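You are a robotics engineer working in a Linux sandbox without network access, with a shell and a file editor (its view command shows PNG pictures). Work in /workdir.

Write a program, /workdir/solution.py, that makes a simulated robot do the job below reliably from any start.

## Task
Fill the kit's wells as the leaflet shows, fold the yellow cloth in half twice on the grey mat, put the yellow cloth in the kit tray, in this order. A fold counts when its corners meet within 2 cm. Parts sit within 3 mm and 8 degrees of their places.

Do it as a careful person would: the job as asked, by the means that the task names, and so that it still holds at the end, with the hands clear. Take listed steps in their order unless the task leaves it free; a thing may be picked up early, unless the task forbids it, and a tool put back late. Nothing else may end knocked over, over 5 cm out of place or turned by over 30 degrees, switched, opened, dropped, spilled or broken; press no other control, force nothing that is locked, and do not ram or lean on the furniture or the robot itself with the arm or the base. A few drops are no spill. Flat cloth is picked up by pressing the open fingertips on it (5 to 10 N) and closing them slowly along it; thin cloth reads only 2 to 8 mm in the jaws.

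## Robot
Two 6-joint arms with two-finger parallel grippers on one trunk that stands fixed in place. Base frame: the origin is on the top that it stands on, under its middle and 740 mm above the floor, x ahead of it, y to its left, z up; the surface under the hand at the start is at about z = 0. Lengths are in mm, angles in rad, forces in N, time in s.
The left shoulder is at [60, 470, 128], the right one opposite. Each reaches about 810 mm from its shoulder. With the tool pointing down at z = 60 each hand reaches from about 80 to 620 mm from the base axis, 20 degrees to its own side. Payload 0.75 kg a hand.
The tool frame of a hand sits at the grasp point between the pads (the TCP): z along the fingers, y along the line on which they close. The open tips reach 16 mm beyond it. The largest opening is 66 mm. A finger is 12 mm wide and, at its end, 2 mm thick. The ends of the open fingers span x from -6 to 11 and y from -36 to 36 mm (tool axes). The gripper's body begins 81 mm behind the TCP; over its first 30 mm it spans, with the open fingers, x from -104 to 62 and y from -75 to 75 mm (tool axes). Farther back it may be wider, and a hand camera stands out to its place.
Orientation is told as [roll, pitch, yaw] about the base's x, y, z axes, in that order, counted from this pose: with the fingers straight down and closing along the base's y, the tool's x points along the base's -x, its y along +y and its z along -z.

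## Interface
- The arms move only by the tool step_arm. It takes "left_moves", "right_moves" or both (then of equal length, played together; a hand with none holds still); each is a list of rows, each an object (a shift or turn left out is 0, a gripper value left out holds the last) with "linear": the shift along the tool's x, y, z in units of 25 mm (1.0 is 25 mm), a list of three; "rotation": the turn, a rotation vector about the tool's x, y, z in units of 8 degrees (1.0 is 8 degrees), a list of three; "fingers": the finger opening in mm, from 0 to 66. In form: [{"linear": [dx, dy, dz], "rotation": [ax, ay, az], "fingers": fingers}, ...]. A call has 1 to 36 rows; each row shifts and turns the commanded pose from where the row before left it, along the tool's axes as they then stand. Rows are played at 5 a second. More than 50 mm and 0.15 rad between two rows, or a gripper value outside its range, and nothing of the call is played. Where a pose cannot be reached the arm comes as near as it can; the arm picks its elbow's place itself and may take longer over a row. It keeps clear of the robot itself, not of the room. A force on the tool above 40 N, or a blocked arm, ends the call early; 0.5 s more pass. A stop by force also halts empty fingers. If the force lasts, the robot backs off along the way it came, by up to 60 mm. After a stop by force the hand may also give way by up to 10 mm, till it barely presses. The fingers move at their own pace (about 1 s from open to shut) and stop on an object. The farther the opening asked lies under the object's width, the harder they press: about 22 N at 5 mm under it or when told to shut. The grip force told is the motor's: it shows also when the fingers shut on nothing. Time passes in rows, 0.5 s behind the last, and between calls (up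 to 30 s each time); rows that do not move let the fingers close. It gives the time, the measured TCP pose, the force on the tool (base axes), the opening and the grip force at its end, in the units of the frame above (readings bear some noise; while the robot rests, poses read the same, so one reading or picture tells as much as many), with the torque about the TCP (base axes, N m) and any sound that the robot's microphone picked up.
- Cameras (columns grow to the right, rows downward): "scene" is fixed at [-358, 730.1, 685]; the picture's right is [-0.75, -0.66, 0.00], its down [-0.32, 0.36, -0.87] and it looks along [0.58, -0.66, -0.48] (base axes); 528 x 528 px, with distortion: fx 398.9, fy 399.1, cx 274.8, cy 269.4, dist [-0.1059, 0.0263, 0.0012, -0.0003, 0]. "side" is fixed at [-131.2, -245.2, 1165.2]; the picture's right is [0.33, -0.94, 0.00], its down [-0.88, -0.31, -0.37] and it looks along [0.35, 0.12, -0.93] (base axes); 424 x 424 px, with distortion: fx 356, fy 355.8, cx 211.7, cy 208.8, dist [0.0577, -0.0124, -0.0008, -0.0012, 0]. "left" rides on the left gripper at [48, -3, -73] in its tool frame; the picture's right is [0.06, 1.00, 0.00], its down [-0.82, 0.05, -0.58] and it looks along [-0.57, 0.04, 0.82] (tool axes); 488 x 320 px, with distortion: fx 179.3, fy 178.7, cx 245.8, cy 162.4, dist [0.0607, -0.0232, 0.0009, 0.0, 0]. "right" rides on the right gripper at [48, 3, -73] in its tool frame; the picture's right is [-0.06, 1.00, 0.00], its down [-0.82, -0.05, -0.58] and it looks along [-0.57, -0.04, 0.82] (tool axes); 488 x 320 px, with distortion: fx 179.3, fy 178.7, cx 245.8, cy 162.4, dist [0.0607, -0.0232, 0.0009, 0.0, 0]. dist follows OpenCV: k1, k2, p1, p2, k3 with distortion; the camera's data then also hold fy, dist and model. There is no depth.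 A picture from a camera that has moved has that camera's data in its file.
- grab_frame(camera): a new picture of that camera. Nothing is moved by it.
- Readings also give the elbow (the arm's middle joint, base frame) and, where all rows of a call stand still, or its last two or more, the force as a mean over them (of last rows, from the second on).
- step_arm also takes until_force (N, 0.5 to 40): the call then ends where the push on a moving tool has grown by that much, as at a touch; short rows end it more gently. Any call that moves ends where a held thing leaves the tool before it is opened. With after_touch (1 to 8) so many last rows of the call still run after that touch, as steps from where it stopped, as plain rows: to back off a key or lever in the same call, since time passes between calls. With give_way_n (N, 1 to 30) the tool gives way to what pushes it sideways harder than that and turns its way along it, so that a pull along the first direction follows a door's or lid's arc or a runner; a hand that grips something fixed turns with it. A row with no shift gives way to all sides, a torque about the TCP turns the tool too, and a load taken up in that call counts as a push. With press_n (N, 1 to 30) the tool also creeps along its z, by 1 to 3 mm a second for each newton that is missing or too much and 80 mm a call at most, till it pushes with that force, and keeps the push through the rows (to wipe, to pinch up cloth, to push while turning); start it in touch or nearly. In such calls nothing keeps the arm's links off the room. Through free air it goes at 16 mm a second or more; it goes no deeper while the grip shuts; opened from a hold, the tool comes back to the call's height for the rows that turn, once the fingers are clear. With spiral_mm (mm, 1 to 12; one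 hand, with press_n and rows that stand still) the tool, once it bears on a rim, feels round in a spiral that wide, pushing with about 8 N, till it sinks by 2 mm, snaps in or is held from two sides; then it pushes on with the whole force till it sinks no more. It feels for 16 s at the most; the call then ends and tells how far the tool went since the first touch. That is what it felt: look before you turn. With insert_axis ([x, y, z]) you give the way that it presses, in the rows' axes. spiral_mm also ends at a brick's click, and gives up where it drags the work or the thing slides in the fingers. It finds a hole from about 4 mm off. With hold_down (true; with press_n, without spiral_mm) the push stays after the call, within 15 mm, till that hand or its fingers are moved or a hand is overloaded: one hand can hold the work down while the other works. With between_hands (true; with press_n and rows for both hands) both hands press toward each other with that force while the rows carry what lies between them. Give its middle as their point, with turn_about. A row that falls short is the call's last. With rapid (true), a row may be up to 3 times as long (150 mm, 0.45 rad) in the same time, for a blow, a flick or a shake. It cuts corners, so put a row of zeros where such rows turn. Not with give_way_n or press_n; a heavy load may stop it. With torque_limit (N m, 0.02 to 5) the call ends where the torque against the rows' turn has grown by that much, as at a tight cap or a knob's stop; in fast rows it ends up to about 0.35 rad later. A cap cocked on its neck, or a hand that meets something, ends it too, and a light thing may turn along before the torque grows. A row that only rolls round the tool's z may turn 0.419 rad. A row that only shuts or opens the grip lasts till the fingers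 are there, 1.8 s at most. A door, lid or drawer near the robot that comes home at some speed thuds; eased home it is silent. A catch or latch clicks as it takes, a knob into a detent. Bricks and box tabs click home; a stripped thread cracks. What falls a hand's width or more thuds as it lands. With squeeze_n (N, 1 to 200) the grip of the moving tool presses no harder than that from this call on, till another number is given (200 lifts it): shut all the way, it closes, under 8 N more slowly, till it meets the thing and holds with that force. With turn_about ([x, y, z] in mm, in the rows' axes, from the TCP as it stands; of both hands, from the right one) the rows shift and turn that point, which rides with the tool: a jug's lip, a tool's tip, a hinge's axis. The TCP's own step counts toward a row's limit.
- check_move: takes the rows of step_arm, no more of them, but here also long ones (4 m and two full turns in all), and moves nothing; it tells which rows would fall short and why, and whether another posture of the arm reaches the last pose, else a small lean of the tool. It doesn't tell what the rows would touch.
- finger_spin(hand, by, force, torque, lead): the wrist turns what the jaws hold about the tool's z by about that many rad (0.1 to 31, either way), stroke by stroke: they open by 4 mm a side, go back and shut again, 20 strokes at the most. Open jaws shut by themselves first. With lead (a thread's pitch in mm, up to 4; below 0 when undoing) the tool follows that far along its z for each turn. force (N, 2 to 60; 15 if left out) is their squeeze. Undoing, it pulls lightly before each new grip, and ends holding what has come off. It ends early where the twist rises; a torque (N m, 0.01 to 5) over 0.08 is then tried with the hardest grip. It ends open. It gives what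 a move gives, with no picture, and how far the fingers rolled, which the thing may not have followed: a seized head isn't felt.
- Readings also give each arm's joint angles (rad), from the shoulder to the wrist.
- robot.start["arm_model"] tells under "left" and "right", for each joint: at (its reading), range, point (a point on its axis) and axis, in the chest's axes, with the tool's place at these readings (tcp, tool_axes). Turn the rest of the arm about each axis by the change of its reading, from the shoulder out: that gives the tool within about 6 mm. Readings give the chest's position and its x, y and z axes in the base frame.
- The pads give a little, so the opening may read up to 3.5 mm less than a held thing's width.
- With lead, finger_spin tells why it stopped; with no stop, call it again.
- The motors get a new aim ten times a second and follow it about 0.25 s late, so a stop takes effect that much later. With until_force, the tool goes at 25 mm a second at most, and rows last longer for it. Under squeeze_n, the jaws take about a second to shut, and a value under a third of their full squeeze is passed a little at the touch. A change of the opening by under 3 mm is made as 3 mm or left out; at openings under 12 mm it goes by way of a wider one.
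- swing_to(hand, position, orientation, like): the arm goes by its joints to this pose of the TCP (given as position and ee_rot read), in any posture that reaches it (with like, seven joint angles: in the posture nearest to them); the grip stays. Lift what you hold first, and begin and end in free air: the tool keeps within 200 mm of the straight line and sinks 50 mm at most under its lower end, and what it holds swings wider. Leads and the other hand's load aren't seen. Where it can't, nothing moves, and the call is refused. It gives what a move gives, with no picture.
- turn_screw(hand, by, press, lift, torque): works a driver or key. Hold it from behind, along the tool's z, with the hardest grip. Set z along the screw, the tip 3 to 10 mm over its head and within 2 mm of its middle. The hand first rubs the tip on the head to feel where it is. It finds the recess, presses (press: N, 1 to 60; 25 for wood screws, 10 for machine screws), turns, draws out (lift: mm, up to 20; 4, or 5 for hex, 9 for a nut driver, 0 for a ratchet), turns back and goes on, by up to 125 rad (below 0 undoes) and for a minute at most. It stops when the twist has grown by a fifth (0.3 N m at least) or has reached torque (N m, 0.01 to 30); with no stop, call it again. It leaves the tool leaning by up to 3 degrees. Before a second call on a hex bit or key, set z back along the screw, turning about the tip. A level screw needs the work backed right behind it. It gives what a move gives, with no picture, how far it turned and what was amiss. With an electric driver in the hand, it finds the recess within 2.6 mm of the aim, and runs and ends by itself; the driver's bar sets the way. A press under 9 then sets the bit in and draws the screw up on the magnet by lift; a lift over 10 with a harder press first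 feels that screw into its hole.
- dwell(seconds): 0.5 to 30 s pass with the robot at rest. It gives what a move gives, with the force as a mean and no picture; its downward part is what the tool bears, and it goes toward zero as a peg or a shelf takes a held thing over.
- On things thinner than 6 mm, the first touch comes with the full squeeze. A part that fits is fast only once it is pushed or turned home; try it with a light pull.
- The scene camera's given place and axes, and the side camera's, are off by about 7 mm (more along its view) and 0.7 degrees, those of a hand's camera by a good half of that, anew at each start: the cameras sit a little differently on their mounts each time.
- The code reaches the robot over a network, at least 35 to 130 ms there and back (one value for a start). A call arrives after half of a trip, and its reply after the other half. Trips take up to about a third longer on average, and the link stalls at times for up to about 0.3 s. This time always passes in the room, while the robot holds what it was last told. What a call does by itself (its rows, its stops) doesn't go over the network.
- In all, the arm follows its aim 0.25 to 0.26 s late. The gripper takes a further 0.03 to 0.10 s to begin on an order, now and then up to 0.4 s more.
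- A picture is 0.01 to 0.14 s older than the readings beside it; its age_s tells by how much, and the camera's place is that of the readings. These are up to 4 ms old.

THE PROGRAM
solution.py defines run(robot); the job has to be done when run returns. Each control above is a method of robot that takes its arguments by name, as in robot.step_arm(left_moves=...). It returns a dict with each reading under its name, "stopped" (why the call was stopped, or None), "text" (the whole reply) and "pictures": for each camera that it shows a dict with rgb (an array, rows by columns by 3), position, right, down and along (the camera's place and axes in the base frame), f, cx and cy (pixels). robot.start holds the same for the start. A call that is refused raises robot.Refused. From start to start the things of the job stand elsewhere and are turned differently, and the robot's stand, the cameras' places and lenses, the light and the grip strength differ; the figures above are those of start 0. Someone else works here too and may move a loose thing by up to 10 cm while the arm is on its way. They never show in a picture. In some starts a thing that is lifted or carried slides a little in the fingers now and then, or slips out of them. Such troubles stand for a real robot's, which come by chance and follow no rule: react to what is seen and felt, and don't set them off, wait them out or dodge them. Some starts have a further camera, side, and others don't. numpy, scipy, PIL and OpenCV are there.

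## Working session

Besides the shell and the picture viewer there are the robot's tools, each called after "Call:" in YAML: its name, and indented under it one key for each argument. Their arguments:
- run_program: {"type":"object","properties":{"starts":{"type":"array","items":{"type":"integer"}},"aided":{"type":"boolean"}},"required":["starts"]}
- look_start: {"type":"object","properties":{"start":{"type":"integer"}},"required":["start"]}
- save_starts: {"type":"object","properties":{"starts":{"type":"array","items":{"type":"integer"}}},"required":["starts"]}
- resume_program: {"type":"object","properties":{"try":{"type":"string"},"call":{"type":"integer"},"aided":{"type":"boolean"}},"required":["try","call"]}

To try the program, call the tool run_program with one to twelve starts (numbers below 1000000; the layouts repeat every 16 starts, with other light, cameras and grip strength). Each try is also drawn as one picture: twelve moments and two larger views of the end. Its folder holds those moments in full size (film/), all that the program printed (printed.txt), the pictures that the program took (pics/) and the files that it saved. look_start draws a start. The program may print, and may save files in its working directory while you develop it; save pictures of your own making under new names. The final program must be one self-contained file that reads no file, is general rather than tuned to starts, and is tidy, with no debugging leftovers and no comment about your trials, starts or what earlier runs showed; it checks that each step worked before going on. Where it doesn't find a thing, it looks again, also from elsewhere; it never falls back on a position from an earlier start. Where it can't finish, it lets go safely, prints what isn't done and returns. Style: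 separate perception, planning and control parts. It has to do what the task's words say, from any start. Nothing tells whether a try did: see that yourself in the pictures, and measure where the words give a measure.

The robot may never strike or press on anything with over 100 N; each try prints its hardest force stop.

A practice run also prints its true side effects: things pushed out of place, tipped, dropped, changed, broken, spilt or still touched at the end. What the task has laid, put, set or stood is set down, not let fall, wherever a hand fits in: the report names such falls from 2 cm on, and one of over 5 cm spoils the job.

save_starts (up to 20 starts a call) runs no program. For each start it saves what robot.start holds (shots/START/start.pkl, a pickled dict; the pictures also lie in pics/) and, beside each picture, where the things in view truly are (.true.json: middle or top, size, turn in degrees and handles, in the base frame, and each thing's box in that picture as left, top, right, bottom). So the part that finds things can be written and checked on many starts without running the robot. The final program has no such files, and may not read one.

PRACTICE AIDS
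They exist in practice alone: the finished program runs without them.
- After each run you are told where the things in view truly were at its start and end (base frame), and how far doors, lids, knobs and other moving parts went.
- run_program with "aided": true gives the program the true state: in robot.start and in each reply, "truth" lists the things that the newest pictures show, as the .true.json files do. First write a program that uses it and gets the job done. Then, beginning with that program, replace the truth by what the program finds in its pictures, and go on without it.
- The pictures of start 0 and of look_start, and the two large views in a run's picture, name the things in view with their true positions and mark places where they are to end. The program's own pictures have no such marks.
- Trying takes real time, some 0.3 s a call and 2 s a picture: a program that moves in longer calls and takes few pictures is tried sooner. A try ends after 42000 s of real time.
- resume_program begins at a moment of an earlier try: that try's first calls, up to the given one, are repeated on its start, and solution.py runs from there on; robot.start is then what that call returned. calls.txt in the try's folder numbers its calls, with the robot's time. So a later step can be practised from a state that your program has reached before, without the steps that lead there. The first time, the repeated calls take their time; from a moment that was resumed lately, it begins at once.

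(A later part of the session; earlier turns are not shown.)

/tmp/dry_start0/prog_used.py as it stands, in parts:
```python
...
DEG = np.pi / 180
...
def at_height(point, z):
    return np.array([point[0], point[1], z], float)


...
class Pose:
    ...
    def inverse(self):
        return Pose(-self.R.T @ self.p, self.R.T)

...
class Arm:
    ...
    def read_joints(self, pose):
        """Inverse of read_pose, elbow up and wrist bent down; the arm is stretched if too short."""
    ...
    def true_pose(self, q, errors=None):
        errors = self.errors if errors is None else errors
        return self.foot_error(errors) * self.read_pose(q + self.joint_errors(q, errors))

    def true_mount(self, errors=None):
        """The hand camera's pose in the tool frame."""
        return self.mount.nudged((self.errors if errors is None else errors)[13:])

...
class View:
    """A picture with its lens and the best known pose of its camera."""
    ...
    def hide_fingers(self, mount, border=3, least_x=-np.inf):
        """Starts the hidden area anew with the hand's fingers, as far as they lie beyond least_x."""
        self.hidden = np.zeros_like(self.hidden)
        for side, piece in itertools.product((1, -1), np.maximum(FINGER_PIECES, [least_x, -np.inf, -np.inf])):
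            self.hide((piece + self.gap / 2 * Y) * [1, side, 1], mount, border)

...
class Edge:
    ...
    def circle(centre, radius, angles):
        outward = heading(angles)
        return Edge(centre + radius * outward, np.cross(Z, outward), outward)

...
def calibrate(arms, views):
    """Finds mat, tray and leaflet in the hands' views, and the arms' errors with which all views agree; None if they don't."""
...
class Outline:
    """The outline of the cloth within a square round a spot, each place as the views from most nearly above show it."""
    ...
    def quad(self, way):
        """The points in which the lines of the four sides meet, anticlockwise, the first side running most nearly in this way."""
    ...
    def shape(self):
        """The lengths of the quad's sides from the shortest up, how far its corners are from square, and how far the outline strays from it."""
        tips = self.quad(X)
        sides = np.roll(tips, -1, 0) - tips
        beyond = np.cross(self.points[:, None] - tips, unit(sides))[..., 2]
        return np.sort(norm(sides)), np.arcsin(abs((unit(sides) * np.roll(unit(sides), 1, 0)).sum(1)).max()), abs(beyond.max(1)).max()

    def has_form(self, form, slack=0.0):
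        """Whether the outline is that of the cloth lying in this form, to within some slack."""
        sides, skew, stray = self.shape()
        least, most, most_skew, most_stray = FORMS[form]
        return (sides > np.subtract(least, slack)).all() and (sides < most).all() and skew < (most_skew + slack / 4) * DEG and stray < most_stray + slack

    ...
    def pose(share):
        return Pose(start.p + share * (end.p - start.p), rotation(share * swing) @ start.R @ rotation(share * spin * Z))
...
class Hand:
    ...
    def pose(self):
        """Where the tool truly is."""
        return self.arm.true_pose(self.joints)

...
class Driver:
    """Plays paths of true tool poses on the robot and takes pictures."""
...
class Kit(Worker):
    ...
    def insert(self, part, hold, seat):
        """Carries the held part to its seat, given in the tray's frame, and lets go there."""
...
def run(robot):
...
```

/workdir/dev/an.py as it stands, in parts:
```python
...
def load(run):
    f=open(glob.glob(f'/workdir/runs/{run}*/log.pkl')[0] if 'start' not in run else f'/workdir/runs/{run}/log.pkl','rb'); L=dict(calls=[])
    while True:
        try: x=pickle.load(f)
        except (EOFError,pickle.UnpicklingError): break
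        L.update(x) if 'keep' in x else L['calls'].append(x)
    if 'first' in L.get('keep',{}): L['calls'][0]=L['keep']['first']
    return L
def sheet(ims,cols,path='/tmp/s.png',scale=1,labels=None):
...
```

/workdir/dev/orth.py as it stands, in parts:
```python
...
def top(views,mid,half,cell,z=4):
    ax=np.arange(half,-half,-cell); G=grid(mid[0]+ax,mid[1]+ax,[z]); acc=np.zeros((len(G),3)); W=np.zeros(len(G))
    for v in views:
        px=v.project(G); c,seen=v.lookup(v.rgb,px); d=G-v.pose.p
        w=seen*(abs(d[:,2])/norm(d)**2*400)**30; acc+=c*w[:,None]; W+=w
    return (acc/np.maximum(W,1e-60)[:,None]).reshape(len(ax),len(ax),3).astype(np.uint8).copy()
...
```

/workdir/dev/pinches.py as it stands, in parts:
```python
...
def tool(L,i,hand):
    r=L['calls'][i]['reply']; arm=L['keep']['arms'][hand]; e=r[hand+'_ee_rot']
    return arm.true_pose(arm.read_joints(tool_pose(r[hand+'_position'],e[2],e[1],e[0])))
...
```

```bash
cd /workdir && cat dev/orth.py | head -30; cat > dev/replay.py <<'EOF'
"""rebuilds what an unaided try saw from its pics: unaided(run) -> arms, scene, views (with .call, .time, .pic), looks"""
import sys,json,os; sys.path.insert(0,'/workdir/dev')
from orth import *
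def unaided(run):
    d=f'/workdir/runs/{run}'; n=int(run.split('start')[1]); start=pickle.load(open(f'/workdir/shots/{n}/start.pkl','rb'))
    calls=[l.split() for l in open(d+'/calls.txt')]; grabs=[(int(c[0]),float(c[1])) for c in calls if c[3]=='grab_frame']
    files=sorted((f for f in glob.glob(d+'/pics/*.png') if not f.split('/')[-1].startswith('000')),key=lambda f:int(f.split('/')[-1].split('_')[0]))
    assert len(files)==len(grabs),(len(files),len(grabs))
    class Lazy(View):
        def __init__(s,f):
            j=json.load(open(f[:-3]+'json')); j['rgb']=cv2.imread(f)[...,::-1]; View.__init__(s,j); s.rgb8=j['rgb']; del s.rgb
        def __getattr__(s,k):
            if k=='rgb': return s.rgb8.astype(np.float32)
            raise AttributeError(k)
    class R: pass
    R.start=start; dr=Driver(R()); views=[]
    for f,(c,t) in zip(files,grabs):
        v=Lazy(f); v.pic=f.split('/')[-1].split('_')[0]; v.hand=f[:-4].split('_')[-1]; v.gap=65.9; v.call=v.index=c; v.time=t
        if v.hand in dr.arms: views.append(v)
    if os.path.exists(d+'/cal.pkl'): arms,sc=pickle.load(open(d+'/cal.pkl','rb'))
    else:
        arms=dr.arms
        for v in views[:16]: a=arms[v.hand]; v.joints=a.read_joints(v.read_pose*a.mount.inverse())
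        sc=calibrate(arms,views[:16]); pickle.dump((arms,sc),open(d+'/cal.pkl','wb'))
    for v in views:
        a=arms[v.hand]; v.joints=a.read_joints(v.read_pose*a.mount.inverse()); v.pose=a.true_pose(v.joints)*a.true_mount(); v.tool=a.true_pose(v.joints); v.hide_fingers(a.true_mount()); v._colours={}
    looks=[]; cur=[]
    for v in views[16:]:
        high=v.pose.p[2]>283 and abs(abs(v.tool.facing)-np.pi/2)<.5
        if cur and (not high or v.hand!=cur[-1].hand or v.time-cur[-1].time>8):
            if len(cur)>=3: looks.append(cur)
            cur=[]
        if high: cur.append(v)
    if len(cur)>=3: looks.append(cur)
    return arms,sc,views,looks
def thumb(views,mid,half,cell):
    im=top(views,mid,half,cell).astype(float); y=(im[...,0]+im[...,1])/2-im[...,2]>50
    lo,hi=np.percentile(im[y][:,1],[1,99.5]) if y.any() else (0,255); g=np.clip((im[...,1]-lo)/(hi-lo),0,1)*215+40
    return np.where(y[...,None],g[...,None]*[1,1,.6],im*.5).astype(np.uint8).copy()
if __name__=='__main__':
    arms,sc,views,looks=unaided(sys.argv[1]); ims=[];labels=[]; out=[]
    for k,L in enumerate(looks):
        spot=np.mean([v.pose.p for v in L],0); o=Outline(L,sc,at_height(spot,0),400,2); s,sk,st=o.shape()
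        print(k,f'[{L[0].call} {L[0].time:.0f}s]',L[0].hand[0],len(L),np.round(o.centre[:2]).astype(int),round(o.area/900),np.round(s).astype(int),round(sk/DEG,1),round(st,1),[f for f in range(3) if o.has_form(f)])
        ims.append(thumb(L,at_height(o.centre,1),200,2.5)); labels.append(f'{k}'); out.append(o)
        for v in L: v._colours={}
    pickle.dump((ims,labels),open('/tmp/thumbs.pkl','wb')); sheet(ims,10,labels=labels)
EOF
time python3 dev/replay.py 045_start214
```

```text
import sys; sys.path.insert(0,'/workdir/dev')
from an import *
def top(views,mid,half,cell,z=4):
    ax=np.arange(half,-half,-cell); G=grid(mid[0]+ax,mid[1]+ax,[z]); acc=np.zeros((len(G),3)); W=np.zeros(len(G))
    for v in views:
        px=v.project(G); c,seen=v.lookup(v.rgb,px); d=G-v.pose.p
        w=seen*(abs(d[:,2])/norm(d)**2*400)**30; acc+=c*w[:,None]; W+=w
    return (acc/np.maximum(W,1e-60)[:,None]).reshape(len(ax),len(ax),3).astype(np.uint8).copy()
def tops(run,pat,half=175,cell=1.0):
    L,sc,vs=calibrated(run); off=L['keep']['off']
    for tag,a,b in L['keep'].get('looks',[]):
        if __import__('re').search(pat,tag):
            t=L['calls'][b-1]['truth']['yellow cloth']; C=off(np.array(t['own_corners'])); mid=off(np.array(t['centre']))
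            im=top([v for v in vs if a<=v.index<b],mid,half,cell)
            for k,c in enumerate(C):
                p=((mid+half-c)[[1,0]]/cell).astype(int); cv2.circle(im,tuple(p),3,(255,0,0),1); cv2.putText(im,f'{k}:{c[2]:.0f}',tuple(p+[5,5]),0,0.36,(200,0,0),1)
            yield im,f"{run[9:]} {tag} {b} {t['lies_open']} t{t['top_z']:.0f}"
if __name__=='__main__':
    r=[x for run in sys.argv[5:] for x in tops(run,sys.argv[1],float(sys.argv[3]),float(sys.argv[4]))]
    sheet([x[0] for x in r],int(sys.argv[2]),labels=[x[1] for x in r])
0 [123 178s] l 4 [222  54] 23 [ 94 141 181 190] 28.4 21.5 []
1 [139 200s] l 4 [296 193] 61 [159 196 291 310] 24.1 56.7 []
2 [155 226s] l 4 [215 137] 70 [211 270 285 299] 34.6 25.8 []
3 [171 249s] l 4 [293  75] 77 [171 265 311 325] 26.2 21.6 []
4 [200 306s] l 4 [209 201] 86 [262 265 293 295] 1.4 7.4 []
5 [216 328s] l 4 [255 196] 95 [291 292 294 296] 0.6 3.7 [0]
6 [242 382s] l 4 [199 117] 48 [146 147 292 298] 2.3 6.6 [1]
7 [272 438s] l 4 [200 116] 48 [146 149 291 298] 2.7 7.0 [1]
8 [304 505s] l 4 [211  96] 25 [150 151 152 154] 2.0 6.2 []
9 [343 572s] l 4 [279 334] 40 [152 155 219 310] 38.2 15.6 []
10 [359 593s] l 4 [244 161] 46 [142 149 280 304] 7.4 11.9 []
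11 [397 661s] l 4 [204 200] 85 [258 261 293 293] 0.5 9.6 []
12 [413 683s] l 4 [256 202] 89 [260 289 290 293] 7.2 10.4 []
13 [429 705s] l 4 [194 193] 86 [262 282 287 288] 5.3 9.1 []
14 [445 728s] l 4 [245 188] 93 [284 287 294 295] 0.4 9.4 []
15 [461 751s] l 4 [216 132] 95 [289 289 295 295] 1.6 8.5 [0]
16 [490 806s] l 4 [199 119] 48 [145 148 292 298] 3.1 4.3 [1]
17 [525 870s] l 4 [199 101] 26 [150 150 151 159] 2.6 11.6 []
18 [557 938s] l 4 [257 331] 35 [120 154 233 241] 7.4 13.8 []
19 [573 958s] l 4 [244 177] 48 [147 147 295 297] 1.9 3.5 [1]
20 [605 1032s] l 4 [203 195] 83 [250 263 292 294] 2.7 8.8 []
21 [621 1054s] l 4 [246 189] 93 [286 288 291 293] 2.1 7.6 []
22 [637 1076s] l 4 [184 196] 95 [286 293 293 296] 1.5 7.8 []
23 [665 1129s] l 4 [204 111] 48 [146 148 294 300] 2.6 4.6 [1]
24 [698 1191s] l 4 [200 101] 25 [150 150 153 156] 1.9 7.6 []
25 [731 1247s] l 4 [259 342] 41 [150 160 220 302] 29.9 10.1 []
26 [747 1268s] l 4 [243 161] 49 [146 148 297 305] 3.1 8.7 [1]
27 [778 1329s] l 4 [244 162] 47 [144 145 291 304] 3.6 8.6 [1]
28 [814 1409s] l 4 [199 200] 84 [247 270 290 296] 4.9 13.6 []
29 [830 1432s] l 4 [243 192] 94 [288 291 293 296] 1.1 8.1 [0]
30 [856 1485s] l 4 [201 119] 48 [145 148 292 301] 2.8 5.5 [1]
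31 [889 1547s] l 4 [202 101] 26 [150 151 152 158] 2.1 10.2 []
32 [917 1598s] l 4 [258 340] 41 [150 155 228 300] 26.2 15.0 []
33 [933 1620s] l 4 [242 162] 48 [146 148 289 308] 4.1 10.0 [1]
34 [976 1704s] l 4 [205 199] 83 [254 259 293 293] 2.2 10.1 []
35 [992 1726s] l 4 [248 192] 92 [281 289 290 290] 0.9 9.7 []
36 [1008 1748s] l 4 [185 186] 94 [279 292 294 297] 2.1 8.9 []
37 [1024 1770s] l 4 [244 180] 94 [281 292 295 296] 1.1 8.6 []
38 [1040 1793s] l 4 [270 136] 95 [291 293 293 296] 1.2 10.3 [0]
39 [1069 1848s] l 4 [202 118] 48 [146 147 292 299] 3.2 6.6 [1]
40 [1100 1919s] l 4 [202 101] 25 [148 150 151 156] 1.8 8.3 []
41 [1127 1975s] l 4 [256 340] 39 [154 159 206 307] 40.6 15.7 []
42 [1143 1996s] l 4 [241 156] 45 [143 148 272 297] 9.5 19.0 []
43 [1188 2094s] l 4 [207 196] 83 [251 267 286 294] 5.0 15.4 []
44 [1204 2116s] l 4 [250 186] 93 [285 290 293 294] 1.6 9.9 []
45 [1220 2138s] l 4 [189 197] 93 [280 290 294 295] 1.8 8.6 []
46 [1236 2160s] l 4 [249 188] 93 [280 289 295 295] 1.5 8.5 []
47 [1252 2182s] l 4 [272 155] 94 [290 291 294 294] 1.6 9.2 [0]
48 [1280 2232s] l 4 [201 119] 48 [146 147 294 299] 1.5 7.9 [1]
49 [1314 2295s] l 4 [203 102] 25 [149 151 152 157] 1.8 9.3 []
50 [1345 2345s] l 4 [258 345] 40 [147 159 220 291] 26.5 11.1 []
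51 [1361 2366s] l 4 [245 159] 46 [141 147 287 293] 2.1 8.7 [1]
52 [1393 2430s] l 4 [131 203] 46 [ 98 210 261 307] 21.8 17.4 []
53 [1409 2453s] l 4 [280 266] 43 [106 171 269 297] 15.0 13.1 []
54 [1468 2572s] l 4 [184 195] 75 [214 255 287 298] 7.4 11.5 []
55 [1484 2595s] l 4 [227 188] 85 [251 283 288 289] 5.0 10.9 []
56 [1500 2617s] l 4 [167 188] 85 [252 284 287 291] 5.4 11.0 []
57 [1516 2639s] l 4 [215 176] 93 [285 287 289 300] 1.9 12.3 []
58 [1532 2661s] l 4 [255 128] 94 [291 291 294 295] 1.1 9.2 [0]
59 [1558 2714s] l 4 [202 119] 48 [145 148 295 297] 1.3 6.6 [1]
60 [1589 2783s] l 4 [197  97] 25 [145 147 153 157] 1.6 6.6 []
real	0m47.317s
user	0m53.236s
sys	0m0.848s
```

```bash
cd /workdir && cat > dev/relooks.py <<'EOF'
"""relooks.py COLS HALF CELL RUN/k,k,k ... : top views of looks of unaided tries"""
from replay import *
ims=[];labels=[]
for x in sys.argv[4:]:
    run,ks=x.split('/'); arms,sc,views,looks=unaided(run)
    for k in map(int,ks.split(',')):
        L=looks[k]; o=Outline(L,sc,at_height(np.mean([v.pose.p for v in L],0),0),400,2); mid=at_height(o.centre,1); half,cell=float(sys.argv[2]),float(sys.argv[3])
        im=thumb(L,mid,half,cell); q=((mid+half-o.quad(X))[:,[1,0]]/cell)
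        for p in q: cv2.circle(im,tuple(p.astype(int)),2,(255,0,0),1)
        ims.append(im); labels.append(f'{run[9:]}/{k} {o.shape()[2]:.1f}')
sheet(ims,int(sys.argv[1]),labels=labels)
EOF
cd dev && python3 relooks.py 4 115 0.7 045_start214/8,17,24,31,40,49,60 && python3 replay.py 045_start217 > /tmp/217.txt; cp /tmp/s.png /tmp/s217.png; python3 relooks.py 4 115 0.7 045_start214/8,17,24,31,40,49,60; cat /tmp/217.txt
```

```text
0 [124 170s] l 4 [212 108] 23 [110 163 167 177] 19.4 59.7 []
1 [140 190s] l 4 [293 198] 70 [149 275 295 317] 30.3 15.9 []
2 [156 212s] l 4 [217 101] 82 [228 262 301 304] 12.6 18.7 []
3 [184 271s] l 4 [260 146] 77 [204 270 294 296] 12.8 7.6 []
4 [200 292s] l 4 [213 139] 85 [226 293 295 308] 17.2 12.6 []
5 [216 313s] l 4 [257 134] 84 [228 290 299 303] 14.2 16.5 []
6 [232 334s] l 4 [204 122] 88 [240 293 293 312] 15.1 15.6 []
7 [258 388s] l 4 [208 202] 85 [261 264 292 296] 2.5 13.8 []
8 [274 409s] l 4 [254 200] 95 [290 294 294 294] 2.1 14.2 []
9 [290 430s] l 4 [194 187] 95 [287 294 295 297] 2.6 13.5 []
10 [306 450s] l 4 [255 184] 94 [288 293 295 296] 2.6 13.5 []
11 [322 471s] l 4 [273 155] 96 [293 294 295 296] 0.9 10.9 []
12 [338 489s] l 4 [259 170] 96 [292 292 296 296] 1.0 11.8 []
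13 [354 510s] l 4 [234 132] 95 [291 293 294 297] 1.8 11.3 []
14 [383 560s] l 4 [208 108] 49 [145 148 300 303] 1.3 6.1 [1]
15 [416 628s] l 4 [192  94] 25 [147 149 152 162] 3.5 11.3 []
16 [448 682s] l 4 [249 338] 41 [153 162 217 316] 35.2 15.4 []
17 [464 701s] l 4 [238 156] 46 [140 150 282 309] 9.7 21.9 []
18 [502 788s] l 4 [201 208] 86 [263 267 292 294] 0.8 14.5 []
19 [518 809s] l 4 [247 207] 95 [290 293 295 295] 0.5 14.8 []
20 [534 830s] l 4 [187 205] 95 [289 293 294 296] 1.0 14.6 []
21 [550 850s] l 4 [248 203] 95 [291 292 295 295] 0.4 14.1 []
22 [566 871s] l 4 [221 142] 95 [291 292 295 296] 0.8 14.2 []
23 [582 897s] l 4 [254 176] 95 [292 294 295 296] 0.9 13.7 []
24 [598 918s] l 4 [237 142] 95 [291 293 295 295] 1.2 13.5 []
25 [614 936s] l 4 [257 177] 95 [290 293 296 296] 1.8 13.0 []
26 [643 991s] l 4 [200 209] 87 [264 265 293 298] 0.7 15.0 []
27 [659 1012s] l 4 [247 208] 95 [290 294 295 296] 1.0 14.3 []
28 [675 1034s] l 4 [215 136] 95 [292 293 293 296] 0.9 14.1 []
29 [691 1060s] l 4 [258 176] 95 [291 292 296 296] 1.2 13.7 []
30 [707 1080s] l 4 [238 143] 95 [292 294 294 294] 0.6 14.0 []
31 [723 1098s] l 4 [252 163] 96 [292 293 295 297] 1.1 13.1 []
32 [751 1148s] l 4 [202 206] 86 [263 265 293 297] 1.1 14.3 []
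33 [767 1168s] l 4 [247 203] 95 [289 294 295 296] 1.2 14.2 []
34 [796 1222s] l 4 [202 117] 48 [146 148 288 303] 3.6 5.3 [1]
35 [830 1282s] l 4 [194  97] 25 [149 150 151 154] 2.2 9.3 []
36 [863 1342s] l 4 [249 329] 40 [155 155 215 309] 34.1 20.2 []
37 [879 1362s] l 4 [242 163] 47 [141 149 294 303] 3.1 11.7 [1]
38 [905 1426s] l 4 [207 213] 84 [261 263 288 294] 1.2 16.6 []
39 [921 1446s] l 4 [253 214] 94 [290 291 294 295] 0.6 16.5 []
40 [937 1467s] l 4 [195 212] 94 [286 295 295 297] 1.5 15.3 []
41 [953 1488s] l 4 [255 228] 94 [289 291 294 296] 0.4 15.8 []
42 [969 1510s] l 4 [211 147] 95 [292 292 294 296] 0.7 16.0 []
43 [985 1536s] l 4 [252 183] 95 [291 291 294 296] 1.9 15.2 []
44 [1001 1557s] l 4 [215 125] 95 [293 293 294 295] 1.2 14.7 []
45 [1017 1576s] l 4 [261 174] 95 [290 291 295 297] 2.2 14.1 []
46 [1047 1629s] l 4 [210 198] 86 [262 265 294 297] 1.5 14.3 []
47 [1063 1649s] l 4 [256 194] 95 [290 294 294 295] 1.4 14.8 []
48 [1079 1670s] l 4 [197 199] 95 [290 293 294 297] 0.9 14.0 []
49 [1095 1691s] l 4 [254 133] 95 [293 293 295 296] 0.7 13.8 []
50 [1111 1709s] l 4 [233 173] 96 [290 293 296 298] 1.0 14.1 []
51 [1127 1730s] l 4 [257 150] 96 [293 293 294 296] 0.4 14.0 []
52 [1143 1748s] l 4 [250 166] 96 [291 292 296 298] 1.1 13.4 []
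53 [1170 1800s] l 4 [202 118] 49 [148 148 295 301] 1.6 3.8 [1]
54 [1203 1864s] l 4 [197  96] 25 [147 150 151 158] 2.6 10.7 []
55 [1239 1935s] l 4 [255 326] 37 [125 155 238 246] 6.0 21.1 []
56 [1255 1954s] l 4 [240 178] 48 [145 148 294 298] 2.0 6.7 [1]
57 [1281 2012s] l 4 [200 206] 87 [262 268 292 296] 1.2 16.6 []
58 [1297 2033s] l 4 [247 204] 95 [290 293 294 296] 1.1 14.4 []
59 [1313 2054s] l 4 [207 129] 95 [293 293 294 295] 1.1 14.1 []
60 [1329 2073s] l 4 [253 175] 95 [291 292 295 297] 2.0 13.7 []
```

View /tmp/s.png

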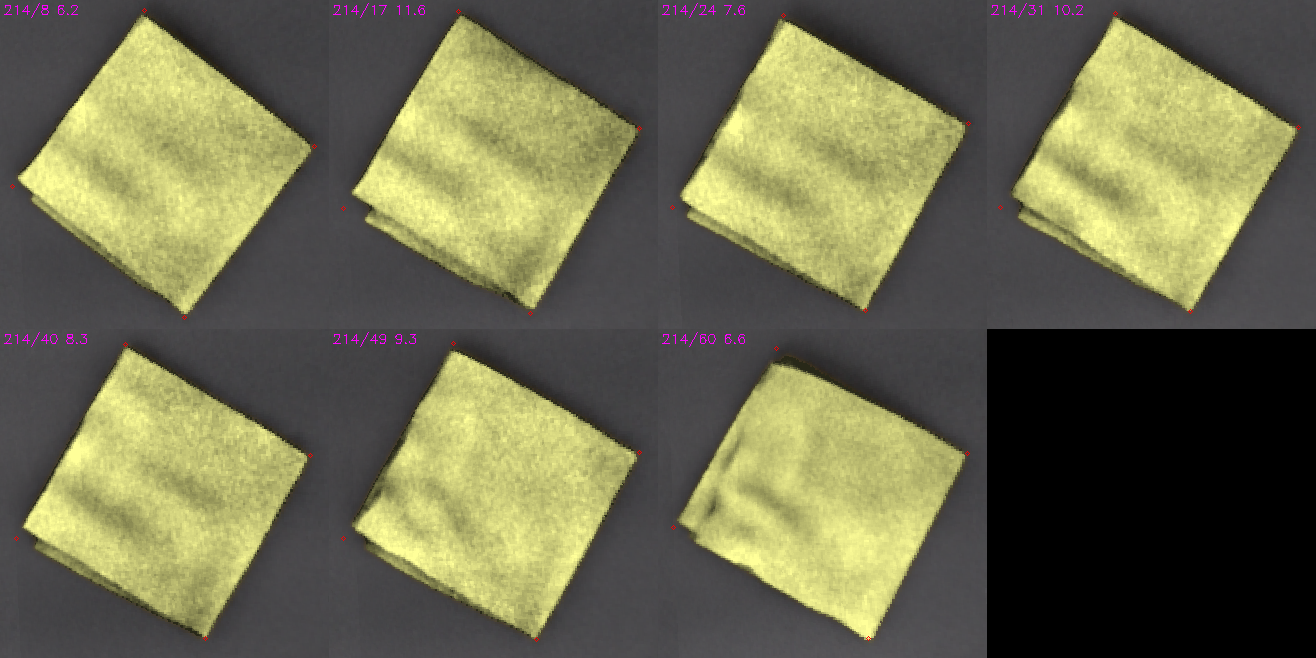

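```bash
cd /workdir/dev && python3 relooks.py 4 200 1.25 045_start217/13,25,45,60 && cp /tmp/s.png /tmp/a.png && python3 relooks.py 4 112 0.7 045_start217/15,35,54 045_start213/$(python3 replay.py 045_start213 | awk '$0 ~ /\] 2[3-7] \[/ && NR>2 {print $1; exit}') && python3 -c "
import cv2,numpy as np
a,b=cv2.imread('/tmp/a.png'),cv2.imread('/tmp/s.png'); w=min(a.shape[1],b.shape[1]); cv2.imwrite('/tmp/s.png',np.r_[a[:,:w],b[:,:w]])"; cat f2c.py | head -40
```

```text
import re,glob,sys,ast,numpy as np
rows=[]
for f in sorted(sum((glob.glob(f'/workdir/runs/{r}_start*/log.txt') for r in sys.argv[1:]),[])):
    last=None;gap=None
    for l in open(f):
        m=re.search(r'pinched l -?\d+N gap ([\d.]+) r -?\d+N gap ([\d.]+)|pinched r -?\d+N gap ([\d.]+) l -?\d+N gap ([\d.]+)',l)
        if m: g=m.groups(); gap=(g[0],g[1]) if g[0] else (g[3],g[2])
        m=re.search(r'RESULT (second fold|stow) pairs (\[.*?\]) C (\[\[.*?\]\]) ([\d.]+) \| seen \d+ (\[.*\]) ([\d.]+) ([\d.]+)',l)
        if m:
            kind=m.group(1); pairs,C,top,s,sk,st=[ast.literal_eval(x) for x in m.groups()[1:]]; C=np.array(C,float)
            if kind=='stow':
                if last: last.append(max(pairs)); last=None
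                continue
            ok=min(s)>134 and max(s)<164 and sk<4.5 and st<8.7
            last=[max(pairs),f.split('/')[-2][9:],ok,C.astype(int).tolist(),gap,top,max(s),st]; rows.append(last)
for r in sorted(rows,key=lambda r:r[0]):
    if r[2]: print(*r[:2],*r[3:])
```

View /tmp/s.png

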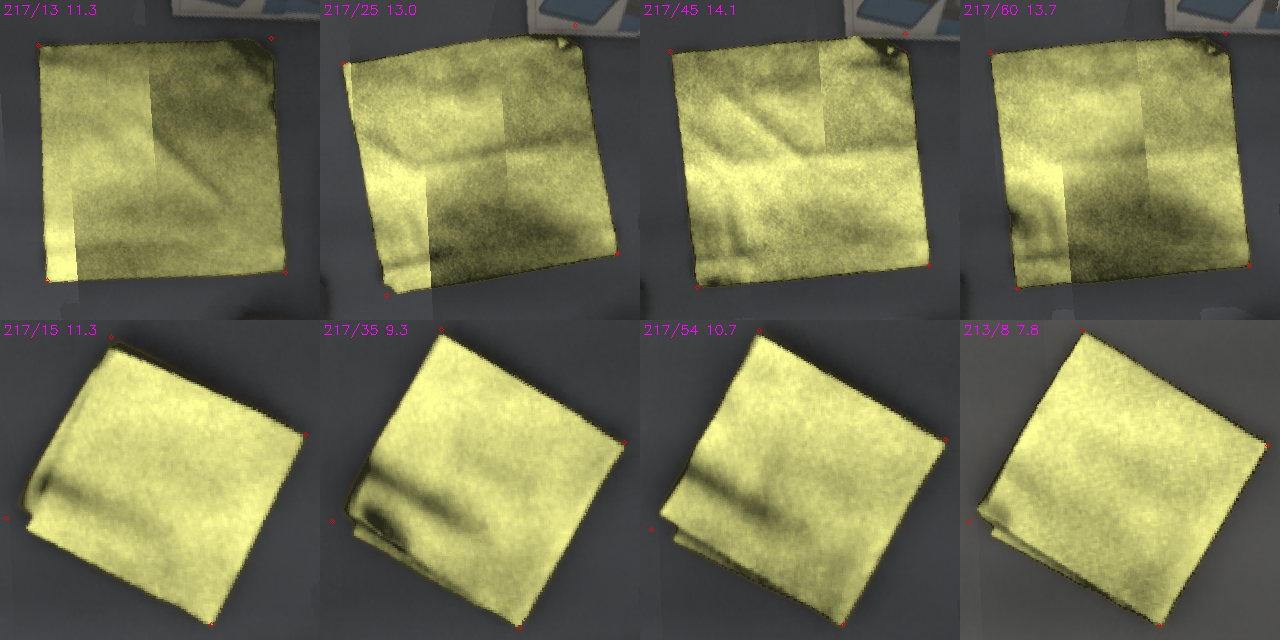

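```bash
cd /workdir && cat > dev/f2layers.py <<'EOF'
"""corner offsets of fold 2 by layer (bottom T, bottom B, top B, top T), in the laid frame"""
import re,glob,sys,ast,numpy as np
def rows(runs):
  for f in sorted(sum((glob.glob(f'/workdir/runs/{r}_start*/log.txt') for r in runs),[])):
    first=pin=gap=None
    for l in open(f):
        m=re.search(r'RESULT (first fold|second fold|stow) pairs (\[.*?\]) C (\[\[.*?\]\]) ([\d.]+) \| seen \d+ (\[.*\]) ([\d.]+) ([\d.]+)',l)
        p=re.search(r'second fold pinch (\[\[.*?\]\]) (\[\[.*?\]\]) (\[.*?\])',l)
        if p: pin=np.array(ast.literal_eval(p[1])); gap=ast.literal_eval(p[3])
        if m and m[1]=='first fold': first=np.array(ast.literal_eval(m[3]))
        if m and m[1]=='second fold' and pin is not None:
            C=np.array(ast.literal_eval(m[3])); yield f.split('/')[-2],first,pin,gap,C,max(ast.literal_eval(m[2])),float(m[7]); pin=None
if __name__=='__main__':
    for name,first,pin,gap,C,worst,st in sorted(rows(sys.argv[1:]),key=lambda r:r[5]):
        if worst>45: continue
        print(name[1:3]+name[9:],'L%d'%(int(name[9:])%16),worst,st,gap,'f1',first[:,2].tolist(),'pin',' '.join('%d,%d'%tuple(p[:2]) for p in pin),'| C',' '.join('%d,%d,%d'%tuple(p) for p in C))
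EOF
python3 dev/f2layers.py 040 041 042
```

```text
42184 L8 7 1.6 [4.7, 4.2] f1 [3, 5, 4, 1] pin -118,-87 115,-81 115,-84 -118,-86 | C -111,-96,6 -107,-93,1 -111,-93,2 -111,-94,4
42186 L10 7 3.1 [6.0, 4.8] f1 [2, 5, 3, 1] pin -113,-87 118,-84 118,-87 -115,-86 | C -111,-91,6 -111,-87,1 -113,-90,2 -111,-91,4
40154 L10 8 3.4 [5.2, 4.6] f1 [2, 5, 3, 1] pin -115,-85 111,-86 112,-88 -119,-84 | C -107,-92,7 -107,-90,1 -113,-90,2 -114,-88,5
41166 L6 10 4.4 [4.6, 4.8] f1 [4, 1, 2, 3] pin 113,-89 112,-91 -117,-88 -108,-88 | C -105,-94,1 -112,-91,4 -114,-94,7 -105,-92,7
41168 L8 10 2.0 [5.7, 5.4] f1 [6, 5, 3, 1] pin -112,-85 120,-84 119,-84 -116,-88 | C -108,-89,10 -107,-91,1 -112,-89,1 -111,-91,6
42175 L15 10 1.6 [6.2, 4.8] f1 [6, 13, 4, 5] pin -116,-86 112,-82 113,-86 -120,-86 | C -112,-88,10 -108,-85,1 -111,-86,2 -114,-87,9
40159 L15 11 2.3 [5.1, 4.4] f1 [4, 17, 6, 3] pin -117,-88 109,-85 110,-89 -119,-89 | C -110,-90,10 -106,-86,1 -111,-88,2 -113,-88,8
41167 L7 12 2.8 [5.9, 6.2] f1 [5, 3, 1, 3] pin -119,-88 114,-84 116,-88 -118,-86 | C -119,-87,12 -112,-83,4 -121,-83,8 -122,-84,10
40160 L0 13 4.1 [4.8, 2.9] f1 [10, 5, 1, 1] pin 111,-86 112,-88 -110,-89 -107,-94 | C -92,-93,1 -103,-91,1 -105,-95,2 -102,-99,4
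42179 L3 13 3.7 [5.5, 3.1] f1 [3, 7, 1, 1] pin -119,-86 107,-87 114,-88 -115,-86 | C -115,-88,6 -105,-86,1 -118,-88,2 -118,-84,5
40160 L0 14 2.5 [4.8, 2.9] f1 [11, 1, 1, 2] pin 114,-87 111,-86 -121,-87 -116,-89 | C -106,-92,1 -112,-87,4 -119,-90,6 -113,-90,8
40162 L2 14 2.6 [4.9, 3.2] f1 [3, 9, 6, 1] pin -114,-90 113,-87 116,-88 -117,-88 | C -110,-96,6 -102,-89,1 -114,-90,1 -115,-93,3
41168 L8 14 3.1 [6.2, 4.9] f1 [2, 8, 1, 1] pin -116,-90 116,-86 118,-89 -116,-89 | C -104,-104,5 -91,-103,1 -102,-106,2 -104,-104,4
40155 L11 15 2.9 [4.8, 3.0] f1 [2, 10, 4, 1] pin -118,-86 114,-90 116,-91 -118,-84 | C -109,-95,6 -100,-96,1 -110,-96,1 -114,-93,4
41174 L14 15 3.4 [6.0, 3.1] f1 [9, 3, 1, 1] pin -116,-89 112,-89 114,-92 -119,-89 | C -112,-91,13 -104,-95,1 -114,-93,2 -114,-92,4
40151 L7 16 4.7 [4.8, 5.2] f1 [9, 1, 1, 1] pin 118,-87 114,-87 -115,-84 -112,-89 | C -106,-85,1 -120,-76,3 -119,-80,5 -114,-86,6
40151 L7 16 7.0 [4.4, 5.2] f1 [10, 1, 1, 2] pin 112,-91 110,-94 -118,-88 -113,-89 | C -96,-106,1 -104,-104,6 -110,-101,6 -108,-100,8
40155 L11 16 6.5 [4.8, 5.2] f1 [3, 3, 1, 1] pin -116,-89 114,-84 117,-88 -116,-86 | C -106,-99,5 -105,-94,1 -115,-93,2 -120,-91,3
40157 L13 16 3.5 [3.9, 4.5] f1 [4, 1, 1, 5] pin 115,-86 116,-87 -116,-86 -109,-89 | C -94,-101,1 -106,-99,4 -109,-101,6 -103,-98,9
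40161 L1 16 3.2 [4.8, 4.0] f1 [4, 5, 4, 1] pin -109,-91 111,-86 115,-87 -114,-91 | C -104,-98,5 -91,-94,1 -100,-93,1 -107,-98,1
41165 L5 16 2.3 [4.2, 3.1] f1 [3, 6, 4, 1] pin -114,-87 117,-85 119,-85 -115,-87 | C -106,-92,6 -91,-93,1 -102,-90,1 -107,-93,4
41170 L10 16 3.9 [4.2, 3.1] f1 [3, 4, 2, 1] pin -112,-84 113,-89 113,-91 -118,-84 | C -105,-96,6 -94,-100,1 -105,-98,1 -109,-97,3
41173 L13 16 2.8 [4.6, 4.0] f1 [2, 5, 2, 1] pin -110,-87 119,-86 119,-86 -115,-88 | C -103,-103,6 -92,-105,1 -108,-101,1 -108,-105,4
41174 L14 16 2.1 [4.2, 2.9] f1 [2, 12, 5, 2] pin -110,-91 114,-86 115,-87 -117,-88 | C -111,-94,7 -100,-87,1 -110,-88,1 -115,-90,6
42181 L5 16 3.2 [4.1, 3.2] f1 [1, 8, 1, 1] pin -117,-86 109,-86 113,-89 -116,-83 | C -112,-95,5 -99,-91,1 -111,-94,1 -115,-90,3
42183 L7 16 4.0 [5.0, 4.3] f1 [4, 9, 3, 2] pin -121,-83 108,-88 114,-86 -119,-82 | C -112,-91,9 -100,-93,1 -115,-91,2 -114,-90,8
40159 L15 17 3.0 [4.4, 3.0] f1 [4, 6, 5, 1] pin -120,-81 104,-86 109,-89 -120,-85 | C -109,-84,8 -98,-87,1 -111,-86,1 -114,-84,4
40162 L2 17 3.9 [4.8, 3.6] f1 [2, 7, 1, 1] pin -117,-85 110,-93 115,-91 -119,-89 | C -100,-103,8 -91,-108,1 -105,-105,2 -108,-104,4
41164 L4 17 8.6 [4.3, 4.6] f1 [3, 12, 6, 2] pin -110,-88 115,-84 113,-87 -112,-85 | C -103,-98,8 -108,-85,1 -115,-87,2 -115,-88,6
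41170 L10 18 2.9 [3.6, 2.9] f1 [2, 3, 1, 1] pin -112,-84 113,-87 116,-91 -115,-84 | C -104,-96,5 -90,-99,1 -105,-98,1 -108,-95,2
41167 L7 19 3.4 [4.6, 5.1] f1 [6, 12, 5, 3] pin -120,-81 105,-90 116,-89 -116,-88 | C -108,-92,11 -93,-96,1 -108,-92,1 -108,-96,11
42176 L0 19 2.9 [4.5, 3.0] f1 [5, 11, 5, 3] pin -120,-85 107,-87 112,-87 -119,-84 | C -110,-93,10 -93,-94,1 -105,-95,3 -110,-92,8
40156 L12 20 3.3 [4.9, 3.1] f1 [2, 2, 1, 1] pin -118,-85 106,-91 114,-90 -117,-85 | C -107,-94,5 -92,-92,1 -106,-94,1 -112,-90,2
40158 L14 20 5.1 [4.6, 3.6] f1 [5, 18, 4, 2] pin -119,-83 108,-89 112,-93 -119,-82 | C -114,-86,9 -100,-92,1 -117,-87,2 -117,-84,8
42177 L1 20 5.9 [4.8, 3.7] f1 [5, 6, 5, 1] pin -121,-82 111,-88 111,-91 -121,-84 | C -113,-82,10 -97,-91,1 -107,-88,2 -115,-84,2
40156 L12 21 8.8 [4.3, 3.1] f1 [3, 6, 5, 1] pin -116,-82 113,-87 115,-88 -120,-83 | C -110,-86,5 -93,-97,1 -100,-98,2 -112,-88,2
42182 L6 21 7.3 [4.8, 4.4] f1 [4, 1, 3, 4] pin 108,-92 111,-94 -122,-87 -120,-88 | C -98,-98,1 -106,-96,8 -116,-91,7 -112,-89,9
40158 L14 22 12.7 [4.3, 3.6] f1 [12, 1, 1, 1] pin 97,-96 94,-96 -111,-88 -102,-95 | C -90,-101,1 -92,-100,5 -109,-90,4 -94,-96,6
42185 L9 22 3.0 [5.3, 3.1] f1 [4, 15, 2, 2] pin -117,-83 108,-83 115,-87 -117,-83 | C -106,-92,7 -91,-77,1 -106,-86,1 -105,-91,6
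41163 L3 24 6.3 [4.7, 3.1] f1 [5, 13, 6, 3] pin -105,-95 113,-86 113,-88 -111,-89 | C -92,-106,9 -94,-83,1 -100,-92,2 -102,-98,7
42180 L4 24 7.0 [4.7, 3.4] f1 [12, 1, 1, 1] pin -119,-82 112,-87 114,-85 -119,-81 | C -113,-87,13 -94,-94,1 -107,-89,1 -111,-88,1
41166 L6 25 11.9 [4.0, 2.3] f1 [6, 1, 2, 1] pin 112,-84 113,-88 -118,-80 -113,-84 | C -97,-94,1 -114,-89,6 -119,-84,5 -113,-87,7
42178 L2 29 9.1 [4.5, 2.2] f1 [3, 5, 4, 1] pin -113,-85 116,-84 131,-80 -115,-89 | C -108,-93,6 -101,-97,1 -129,-91,1 -109,-97,4
42179 L3 29 12.7 [10.5, 4.7] f1 [3, 12, 5, 2] pin -105,-94 115,-83 117,-85 -111,-90 | C -98,-98,6 -112,-82,1 -120,-80,1 -107,-94,6
41169 L9 32 3.8 [5.1, 5.5] f1 [5, 1, 2, 6] pin 112,-86 96,-64 -119,-85 -116,-86 | C -90,-92,1 -87,-69,9 -110,-88,16 -108,-89,22
41171 L11 38 17.7 [4.2, 4.5] f1 [3, 12, 2, 1] pin -96,-100 118,-82 121,-80 -100,-97 | C -91,-102,6 -110,-86,1 -121,-80,2 -92,-100,4
40152 L8 42 22.8 [7.4, 1.9] f1 [6, 11, 4, 2] pin -104,-93 113,-73 126,-71 -106,-93 | C -94,-97,5 -105,-83,1 -129,-75,1 -95,-96,1
```

```bash
cd /workdir && for f in runs/04[01]_start*/log.txt; do if grep -q "RESULT smooth" $f; then echo $f | cut -c6-17; grep -E "RESULT (second|smooth|stow)" $f | sed -E 's/.*RESULT (...)[a-z ]* pairs \[.*, ([0-9]+)\] C (\[\[.*\]\]) .*\] ([0-9.]+) ([0-9.]+) .*/   \1 \2 \3 st \5/' | tr -d '[]' ; fi; done | head -90; grep -n -A14 "def smooth" old/040/55_cloth_plans.py | cut -c1-190
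```

```text
040_start151
   sec 16 -106, -85, 1, -120, -76, 3, -119, -80, 5, -114, -86, 6 st 4.7
   smo 33 -124, -67, 1, -137, -58, 4, -135, -61, 6, -108, -75, 6 st 12.3
   sec 16 -96, -106, 1, -104, -104, 6, -110, -101, 6, -108, -100, 8 st 7.0
   smo 17 -121, -78, 1, -129, -73, 6, -134, -68, 6, -132, -69, 7 st 7.2
040_start154
   sec 8 -107, -92, 7, -107, -90, 1, -113, -90, 2, -114, -88, 5 st 3.4
   smo 25 -113, -75, 2, -128, -66, 1, -135, -66, 1, -134, -62, 6 st 9.5
040_start155
   sec 15 -109, -95, 6, -100, -96, 1, -110, -96, 1, -114, -93, 4 st 2.9
   smo 34 -105, -88, 3, -120, -75, 1, -130, -73, 1, -134, -70, 4 st 15.8
   sec 16 -106, -99, 5, -105, -94, 1, -115, -93, 2, -120, -91, 3 st 6.5
040_start156
   sec 21 -110, -86, 5, -93, -97, 1, -100, -98, 2, -112, -88, 2 st 8.8
   sec 20 -107, -94, 5, -92, -92, 1, -106, -94, 1, -112, -90, 2 st 3.3
   smo 17 -131, -73, 5, -119, -73, 1, -131, -73, 2, -135, -68, 3 st 2.3
   sto 46 -103, -81, 5, -134, -57, 5, -138, -58, 7, -140, -53, 8 st 20.9
040_start157
   sec 16 -94, -101, 1, -106, -99, 4, -109, -101, 6, -103, -98, 9 st 3.5
   smo 16 -123, -72, 1, -134, -66, 4, -137, -67, 6, -131, -66, 8 st 4.9
040_start158
   sec 20 -114, -86, 9, -100, -92, 1, -117, -87, 2, -117, -84, 8 st 5.1
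   smo 20 -128, -71, 10, -114, -76, 1, -131, -72, 2, -131, -68, 8 st 5.1
   sec 22 -90, -101, 1, -92, -100, 5, -109, -90, 4, -94, -96, 6 st 12.7
040_start159
   sec 11 -110, -90, 10, -106, -86, 1, -111, -88, 2, -113, -88, 8 st 2.3
   smo 10 -128, -75, 10, -124, -71, 1, -129, -73, 2, -131, -73, 8 st 1.7
   sto 9 -133, -68, 14, -132, -66, 5, -134, -65, 6, -135, -66, 13 st 1.6
   sec 17 -109, -84, 8, -98, -87, 1, -111, -86, 1, -114, -84, 4 st 3.0
   smo 14 -130, -66, 8, -122, -71, 1, -133, -69, 1, -136, -66, 4 st 3.3
   sto 10 -137, -57, 13, -133, -61, 5, -138, -59, 6, -141, -56, 9 st 2.9
040_start160
   sec 14 -106, -92, 1, -112, -87, 4, -119, -90, 6, -113, -90, 8 st 2.5
   smo 15 -121, -74, 1, -129, -69, 4, -134, -70, 6, -129, -71, 8 st 3.0
   sec 13 -92, -93, 1, -103, -91, 1, -105, -95, 2, -102, -99, 4 st 4.1
   smo 11 -121, -71, 1, -132, -68, 1, -131, -72, 2, -130, -76, 4 st 3.1
   sto 9 -130, -67, 5, -138, -64, 5, -137, -64, 7, -136, -66, 9 st 2.5
040_start161
   sec 16 -104, -98, 5, -91, -94, 1, -100, -93, 1, -107, -98, 1 st 3.2
   smo 13 -134, -65, 7, -126, -64, 1, -135, -62, 1, -138, -64, 3 st 3.0
040_start162
   sec 14 -110, -96, 6, -102, -89, 1, -114, -90, 1, -115, -93, 3 st 2.6
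   smo 12 -130, -75, 7, -122, -71, 1, -133, -71, 1, -134, -73, 4 st 2.7
   sto 8 -141, -61, 10, -137, -60, 5, -143, -59, 6, -144, -60, 9 st 2.0
   sec 17 -100, -103, 8, -91, -108, 1, -105, -105, 2, -108, -104, 4 st 3.9
   smo 34 -101, -92, 5, -115, -82, 1, -128, -79, 2, -131, -76, 4 st 13.0
041_start163
   sec 24 -92, -106, 9, -94, -83, 1, -100, -92, 2, -102, -98, 7 st 6.3
   smo 23 -108, -86, 9, -110, -64, 1, -116, -72, 3, -116, -78, 6 st 7.5
041_start164
   sec 17 -103, -98, 8, -108, -85, 1, -115, -87, 2, -115, -88, 6 st 8.6
   smo 28 -116, -75, 6, -131, -58, 1, -137, -57, 1, -136, -57, 7 st 13.8
041_start165
   sec 16 -106, -92, 6, -91, -93, 1, -102, -90, 1, -107, -93, 4 st 2.3
   smo 14 -132, -68, 6, -123, -73, 1, -134, -69, 2, -136, -68, 5 st 2.4
   sto 10 -139, -65, 11, -135, -69, 5, -140, -65, 5, -143, -64, 10 st 1.4
041_start166
   sec 25 -97, -94, 1, -114, -89, 6, -119, -84, 5, -113, -87, 7 st 11.9
   smo 21 -124, -75, 1, -135, -66, 7, -137, -60, 7, -122, -68, 7 st 9.1
   sec 10 -105, -94, 1, -112, -91, 4, -114, -94, 7, -105, -92, 7 st 4.4
   smo 18 -127, -65, 1, -134, -61, 5, -135, -63, 8, -117, -64, 7 st 2.6
   sto 36 -151, -52, 5, -156, -48, 12, -158, -46, 14, -122, -52, 10 st 4.2
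041_start167
   sec 19 -108, -92, 11, -93, -96, 1, -108, -92, 1, -108, -96, 11 st 3.4
   smo 16 -127, -76, 12, -122, -77, 1, -136, -71, 1, -135, -75, 10 st 3.9
   sec 12 -119, -87, 12, -112, -83, 4, -121, -83, 8, -122, -84, 10 st 2.8
   smo 11 -136, -69, 12, -128, -67, 5, -137, -65, 8, -138, -65, 10 st 2.8
   sto 9 -134, -66, 17, -129, -66, 9, -134, -64, 13, -135, -64, 15 st 1.5
041_start168
   sec 10 -108, -89, 10, -107, -91, 1, -112, -89, 1, -111, -91, 6 st 2.0
   smo 8 -128, -75, 9, -127, -76, 1, -131, -74, 1, -132, -77, 6 st 1.8
   sec 14 -104, -104, 5, -91, -103, 1, -102, -106, 2, -104, -104, 4 st 3.1
   smo 12 -126, -83, 6, -115, -84, 1, -125, -86, 2, -126, -84, 4 st 1.9
   sto 8 -143, -52, 10, -137, -55, 5, -142, -54, 7, -143, -53, 9 st 1.9
041_start169
   sec 32 -90, -92, 1, -87, -69, 9, -110, -88, 16, -108, -89, 22 st 3.8
   smo 30 -119, -73, 1, -110, -50, 10, -134, -65, 19, -130, -66, 25 st 6.7
041_start170
   sec 16 -105, -96, 6, -94, -100, 1, -105, -98, 1, -109, -97, 3 st 3.9
   smo 13 -130, -75, 7, -124, -81, 1, -135, -79, 2, -136, -76, 4 st 2.6
   sec 18 -104, -96, 5, -90, -99, 1, -105, -98, 1, -108, -95, 2 st 2.9
   smo 16 -131, -69, 6, -122, -73, 1, -135, -71, 2, -136, -67, 3 st 2.9
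   sto 9 -136, -62, 10, -133, -65, 5, -140, -64, 6, -139, -61, 8 st 2.6
041_start173
   sec 16 -103, -103, 6, -92, -105, 1, -108, -101, 1, -108, -105, 4 st 2.8
   smo 15 -119, -86, 8, -117, -87, 1, -131, -82, 1, -130, -86, 5 st 3.2
   sto 30 -112, -72, 11, -134, -64, 5, -138, -59, 6, -139, -61, 11 st 11.1
041_start174
   sec 16 -111, -94, 7, -100, -87, 1, -110, -88, 1, -115, -90, 6 st 2.1
   smo 12 -134, -68, 7, -127, -65, 1, -136, -65, 1, -138, -64, 6 st 1.7
415:    def smoothings(self, outline):
416-        """Moves that draw the packet a little way over the mat, so that its layers even out and tucked corners open."""
417-        place = gate_of(self.scene) * Pose([-55, -10, 0])
418-        way = [Stop(place([x, 0, z]), -place.R[:, 0], 12 * DEG, level=z < 20) for x, z in ((-20, 28), (0, 10))]
419-        return self.clasps("smooth", outline, way, place(BEHIND_FOLD))
420-
421-    def stows(self, outline):
422-        """Moves that draw the packet over the rim into the tray's bay."""
423-        gate, tray = gate_of(self.scene), self.scene.tray
424-        way = [Stop(gate([x, 0, z]), -gate.R[:, 0]) for x, z in ((-25, 53), (40, 58))]
425-        way += [Stop(tray(point), tray.R @ heading(turn * DEG), level=point[2] < 40) for point, turn in
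426-                (((-42, 55, 58), 75), ((-38, -10, 48), 90), ((-34, -42, 30), 90), ((-32, -62, TRAY_FLOOR + 10), 90))]
427-        return self.clasps("stow", outline, way, at_height(tray(-32 * X), 0))
428-
429-
```

```bash
cd /workdir && cat dev/stowseq.py | cut -c1-220; cat dev/bench.py | cut -c1-220; cd dev; timeout 300 python3 stowseq.py 042_start185 042_start180 042_start177 042_start182 042_start176 2>&1 | cut -c1-200 | head -70
```

```text
import sys,re; sys.path.insert(0,'/workdir/dev')
from an import *
# stowseq.py tag RUN...: corners (Tb Bb Bt Tt) relative to Bb, in the hand's frame, at each call of the last stow
for run in sys.argv[2:]:
    L=load(run); K=L['keep']; off=K['off']; arms=K['arms']
    ss=[s for s in K['snaps'] if s[0]==sys.argv[1]+' pinch']
    if not ss: continue
    a=ss[-1][1]; b=min(l[1] for l in K['looks'] if l[1]>a)
    def tip(c,n):
        r=c['reply']; ro,pi,ya=r[n+'_ee_rot']; return arms[n].true_pose(arms[n].read_joints(tool_pose(r[n+'_position'],ya,pi,ro)))
    cs=[(i,c) for i,c in enumerate(L['calls']) if a-5<=i<b and 'left_position' in c['reply'] and c['name']!='grab_frame']
    C=np.array(cs[0][1]['truth']['yellow cloth']['own_corners']); z=np.argsort(C[:,2]); o=[1,2,3,0]
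    print('==',run,np.round(C[o,2]))
    for i,c in cs[:-3]:
        t=c['truth']['yellow cloth']; Q=off(np.array(t['own_corners']))[o]; p=tip(c,'right'); y=p.R[:,1]*np.sign(p.R[:,1]@(p.p-Q.mean(0))); f=placed(*p(TIP)[:2],bearing(y)).inverse(); Q=f(Q)
        print(i,round(c['time']),np.round(Q).astype(int).tolist(),'d',np.round(norm(Q-f(p(TIP)))-norm(Q[1]-f(p(TIP)))).astype(int),t['top_z'],round(p(TIP)[2]),c['reply']['right_finger_gap'])
"""helpers for second-fold benches"""
from job import *
def near_parts_only():
    put0=P.Kit.put_in
    def put_in(k,part):
        x,y,_=k.scene.parts[part].p
        if y>-175 and x<440: put0(k,part)
    P.Kit.put_in=put_in
def stack(r,tag):
    """the corners from the bottom up as they lay at the landing, in the place's frame"""
    C=PACKET_PLACES[0].inverse()(r.off(r.corners()))[r.order]
    r.say('STACK',tag,round(pdist(C).max(),1),np.round(C[[0,2,3]]-C[1],0).astype(int).tolist(),ints(C[1]),r.truth['yellow cloth']['top_z'])
def note_order(r):
    C=PACKET_PLACES[0].inverse()(r.off(r.corners())); r.order=np.lexsort((-C[:,2],C[:,0]<C[:,0].mean()))[[0,1,3,2]]
```

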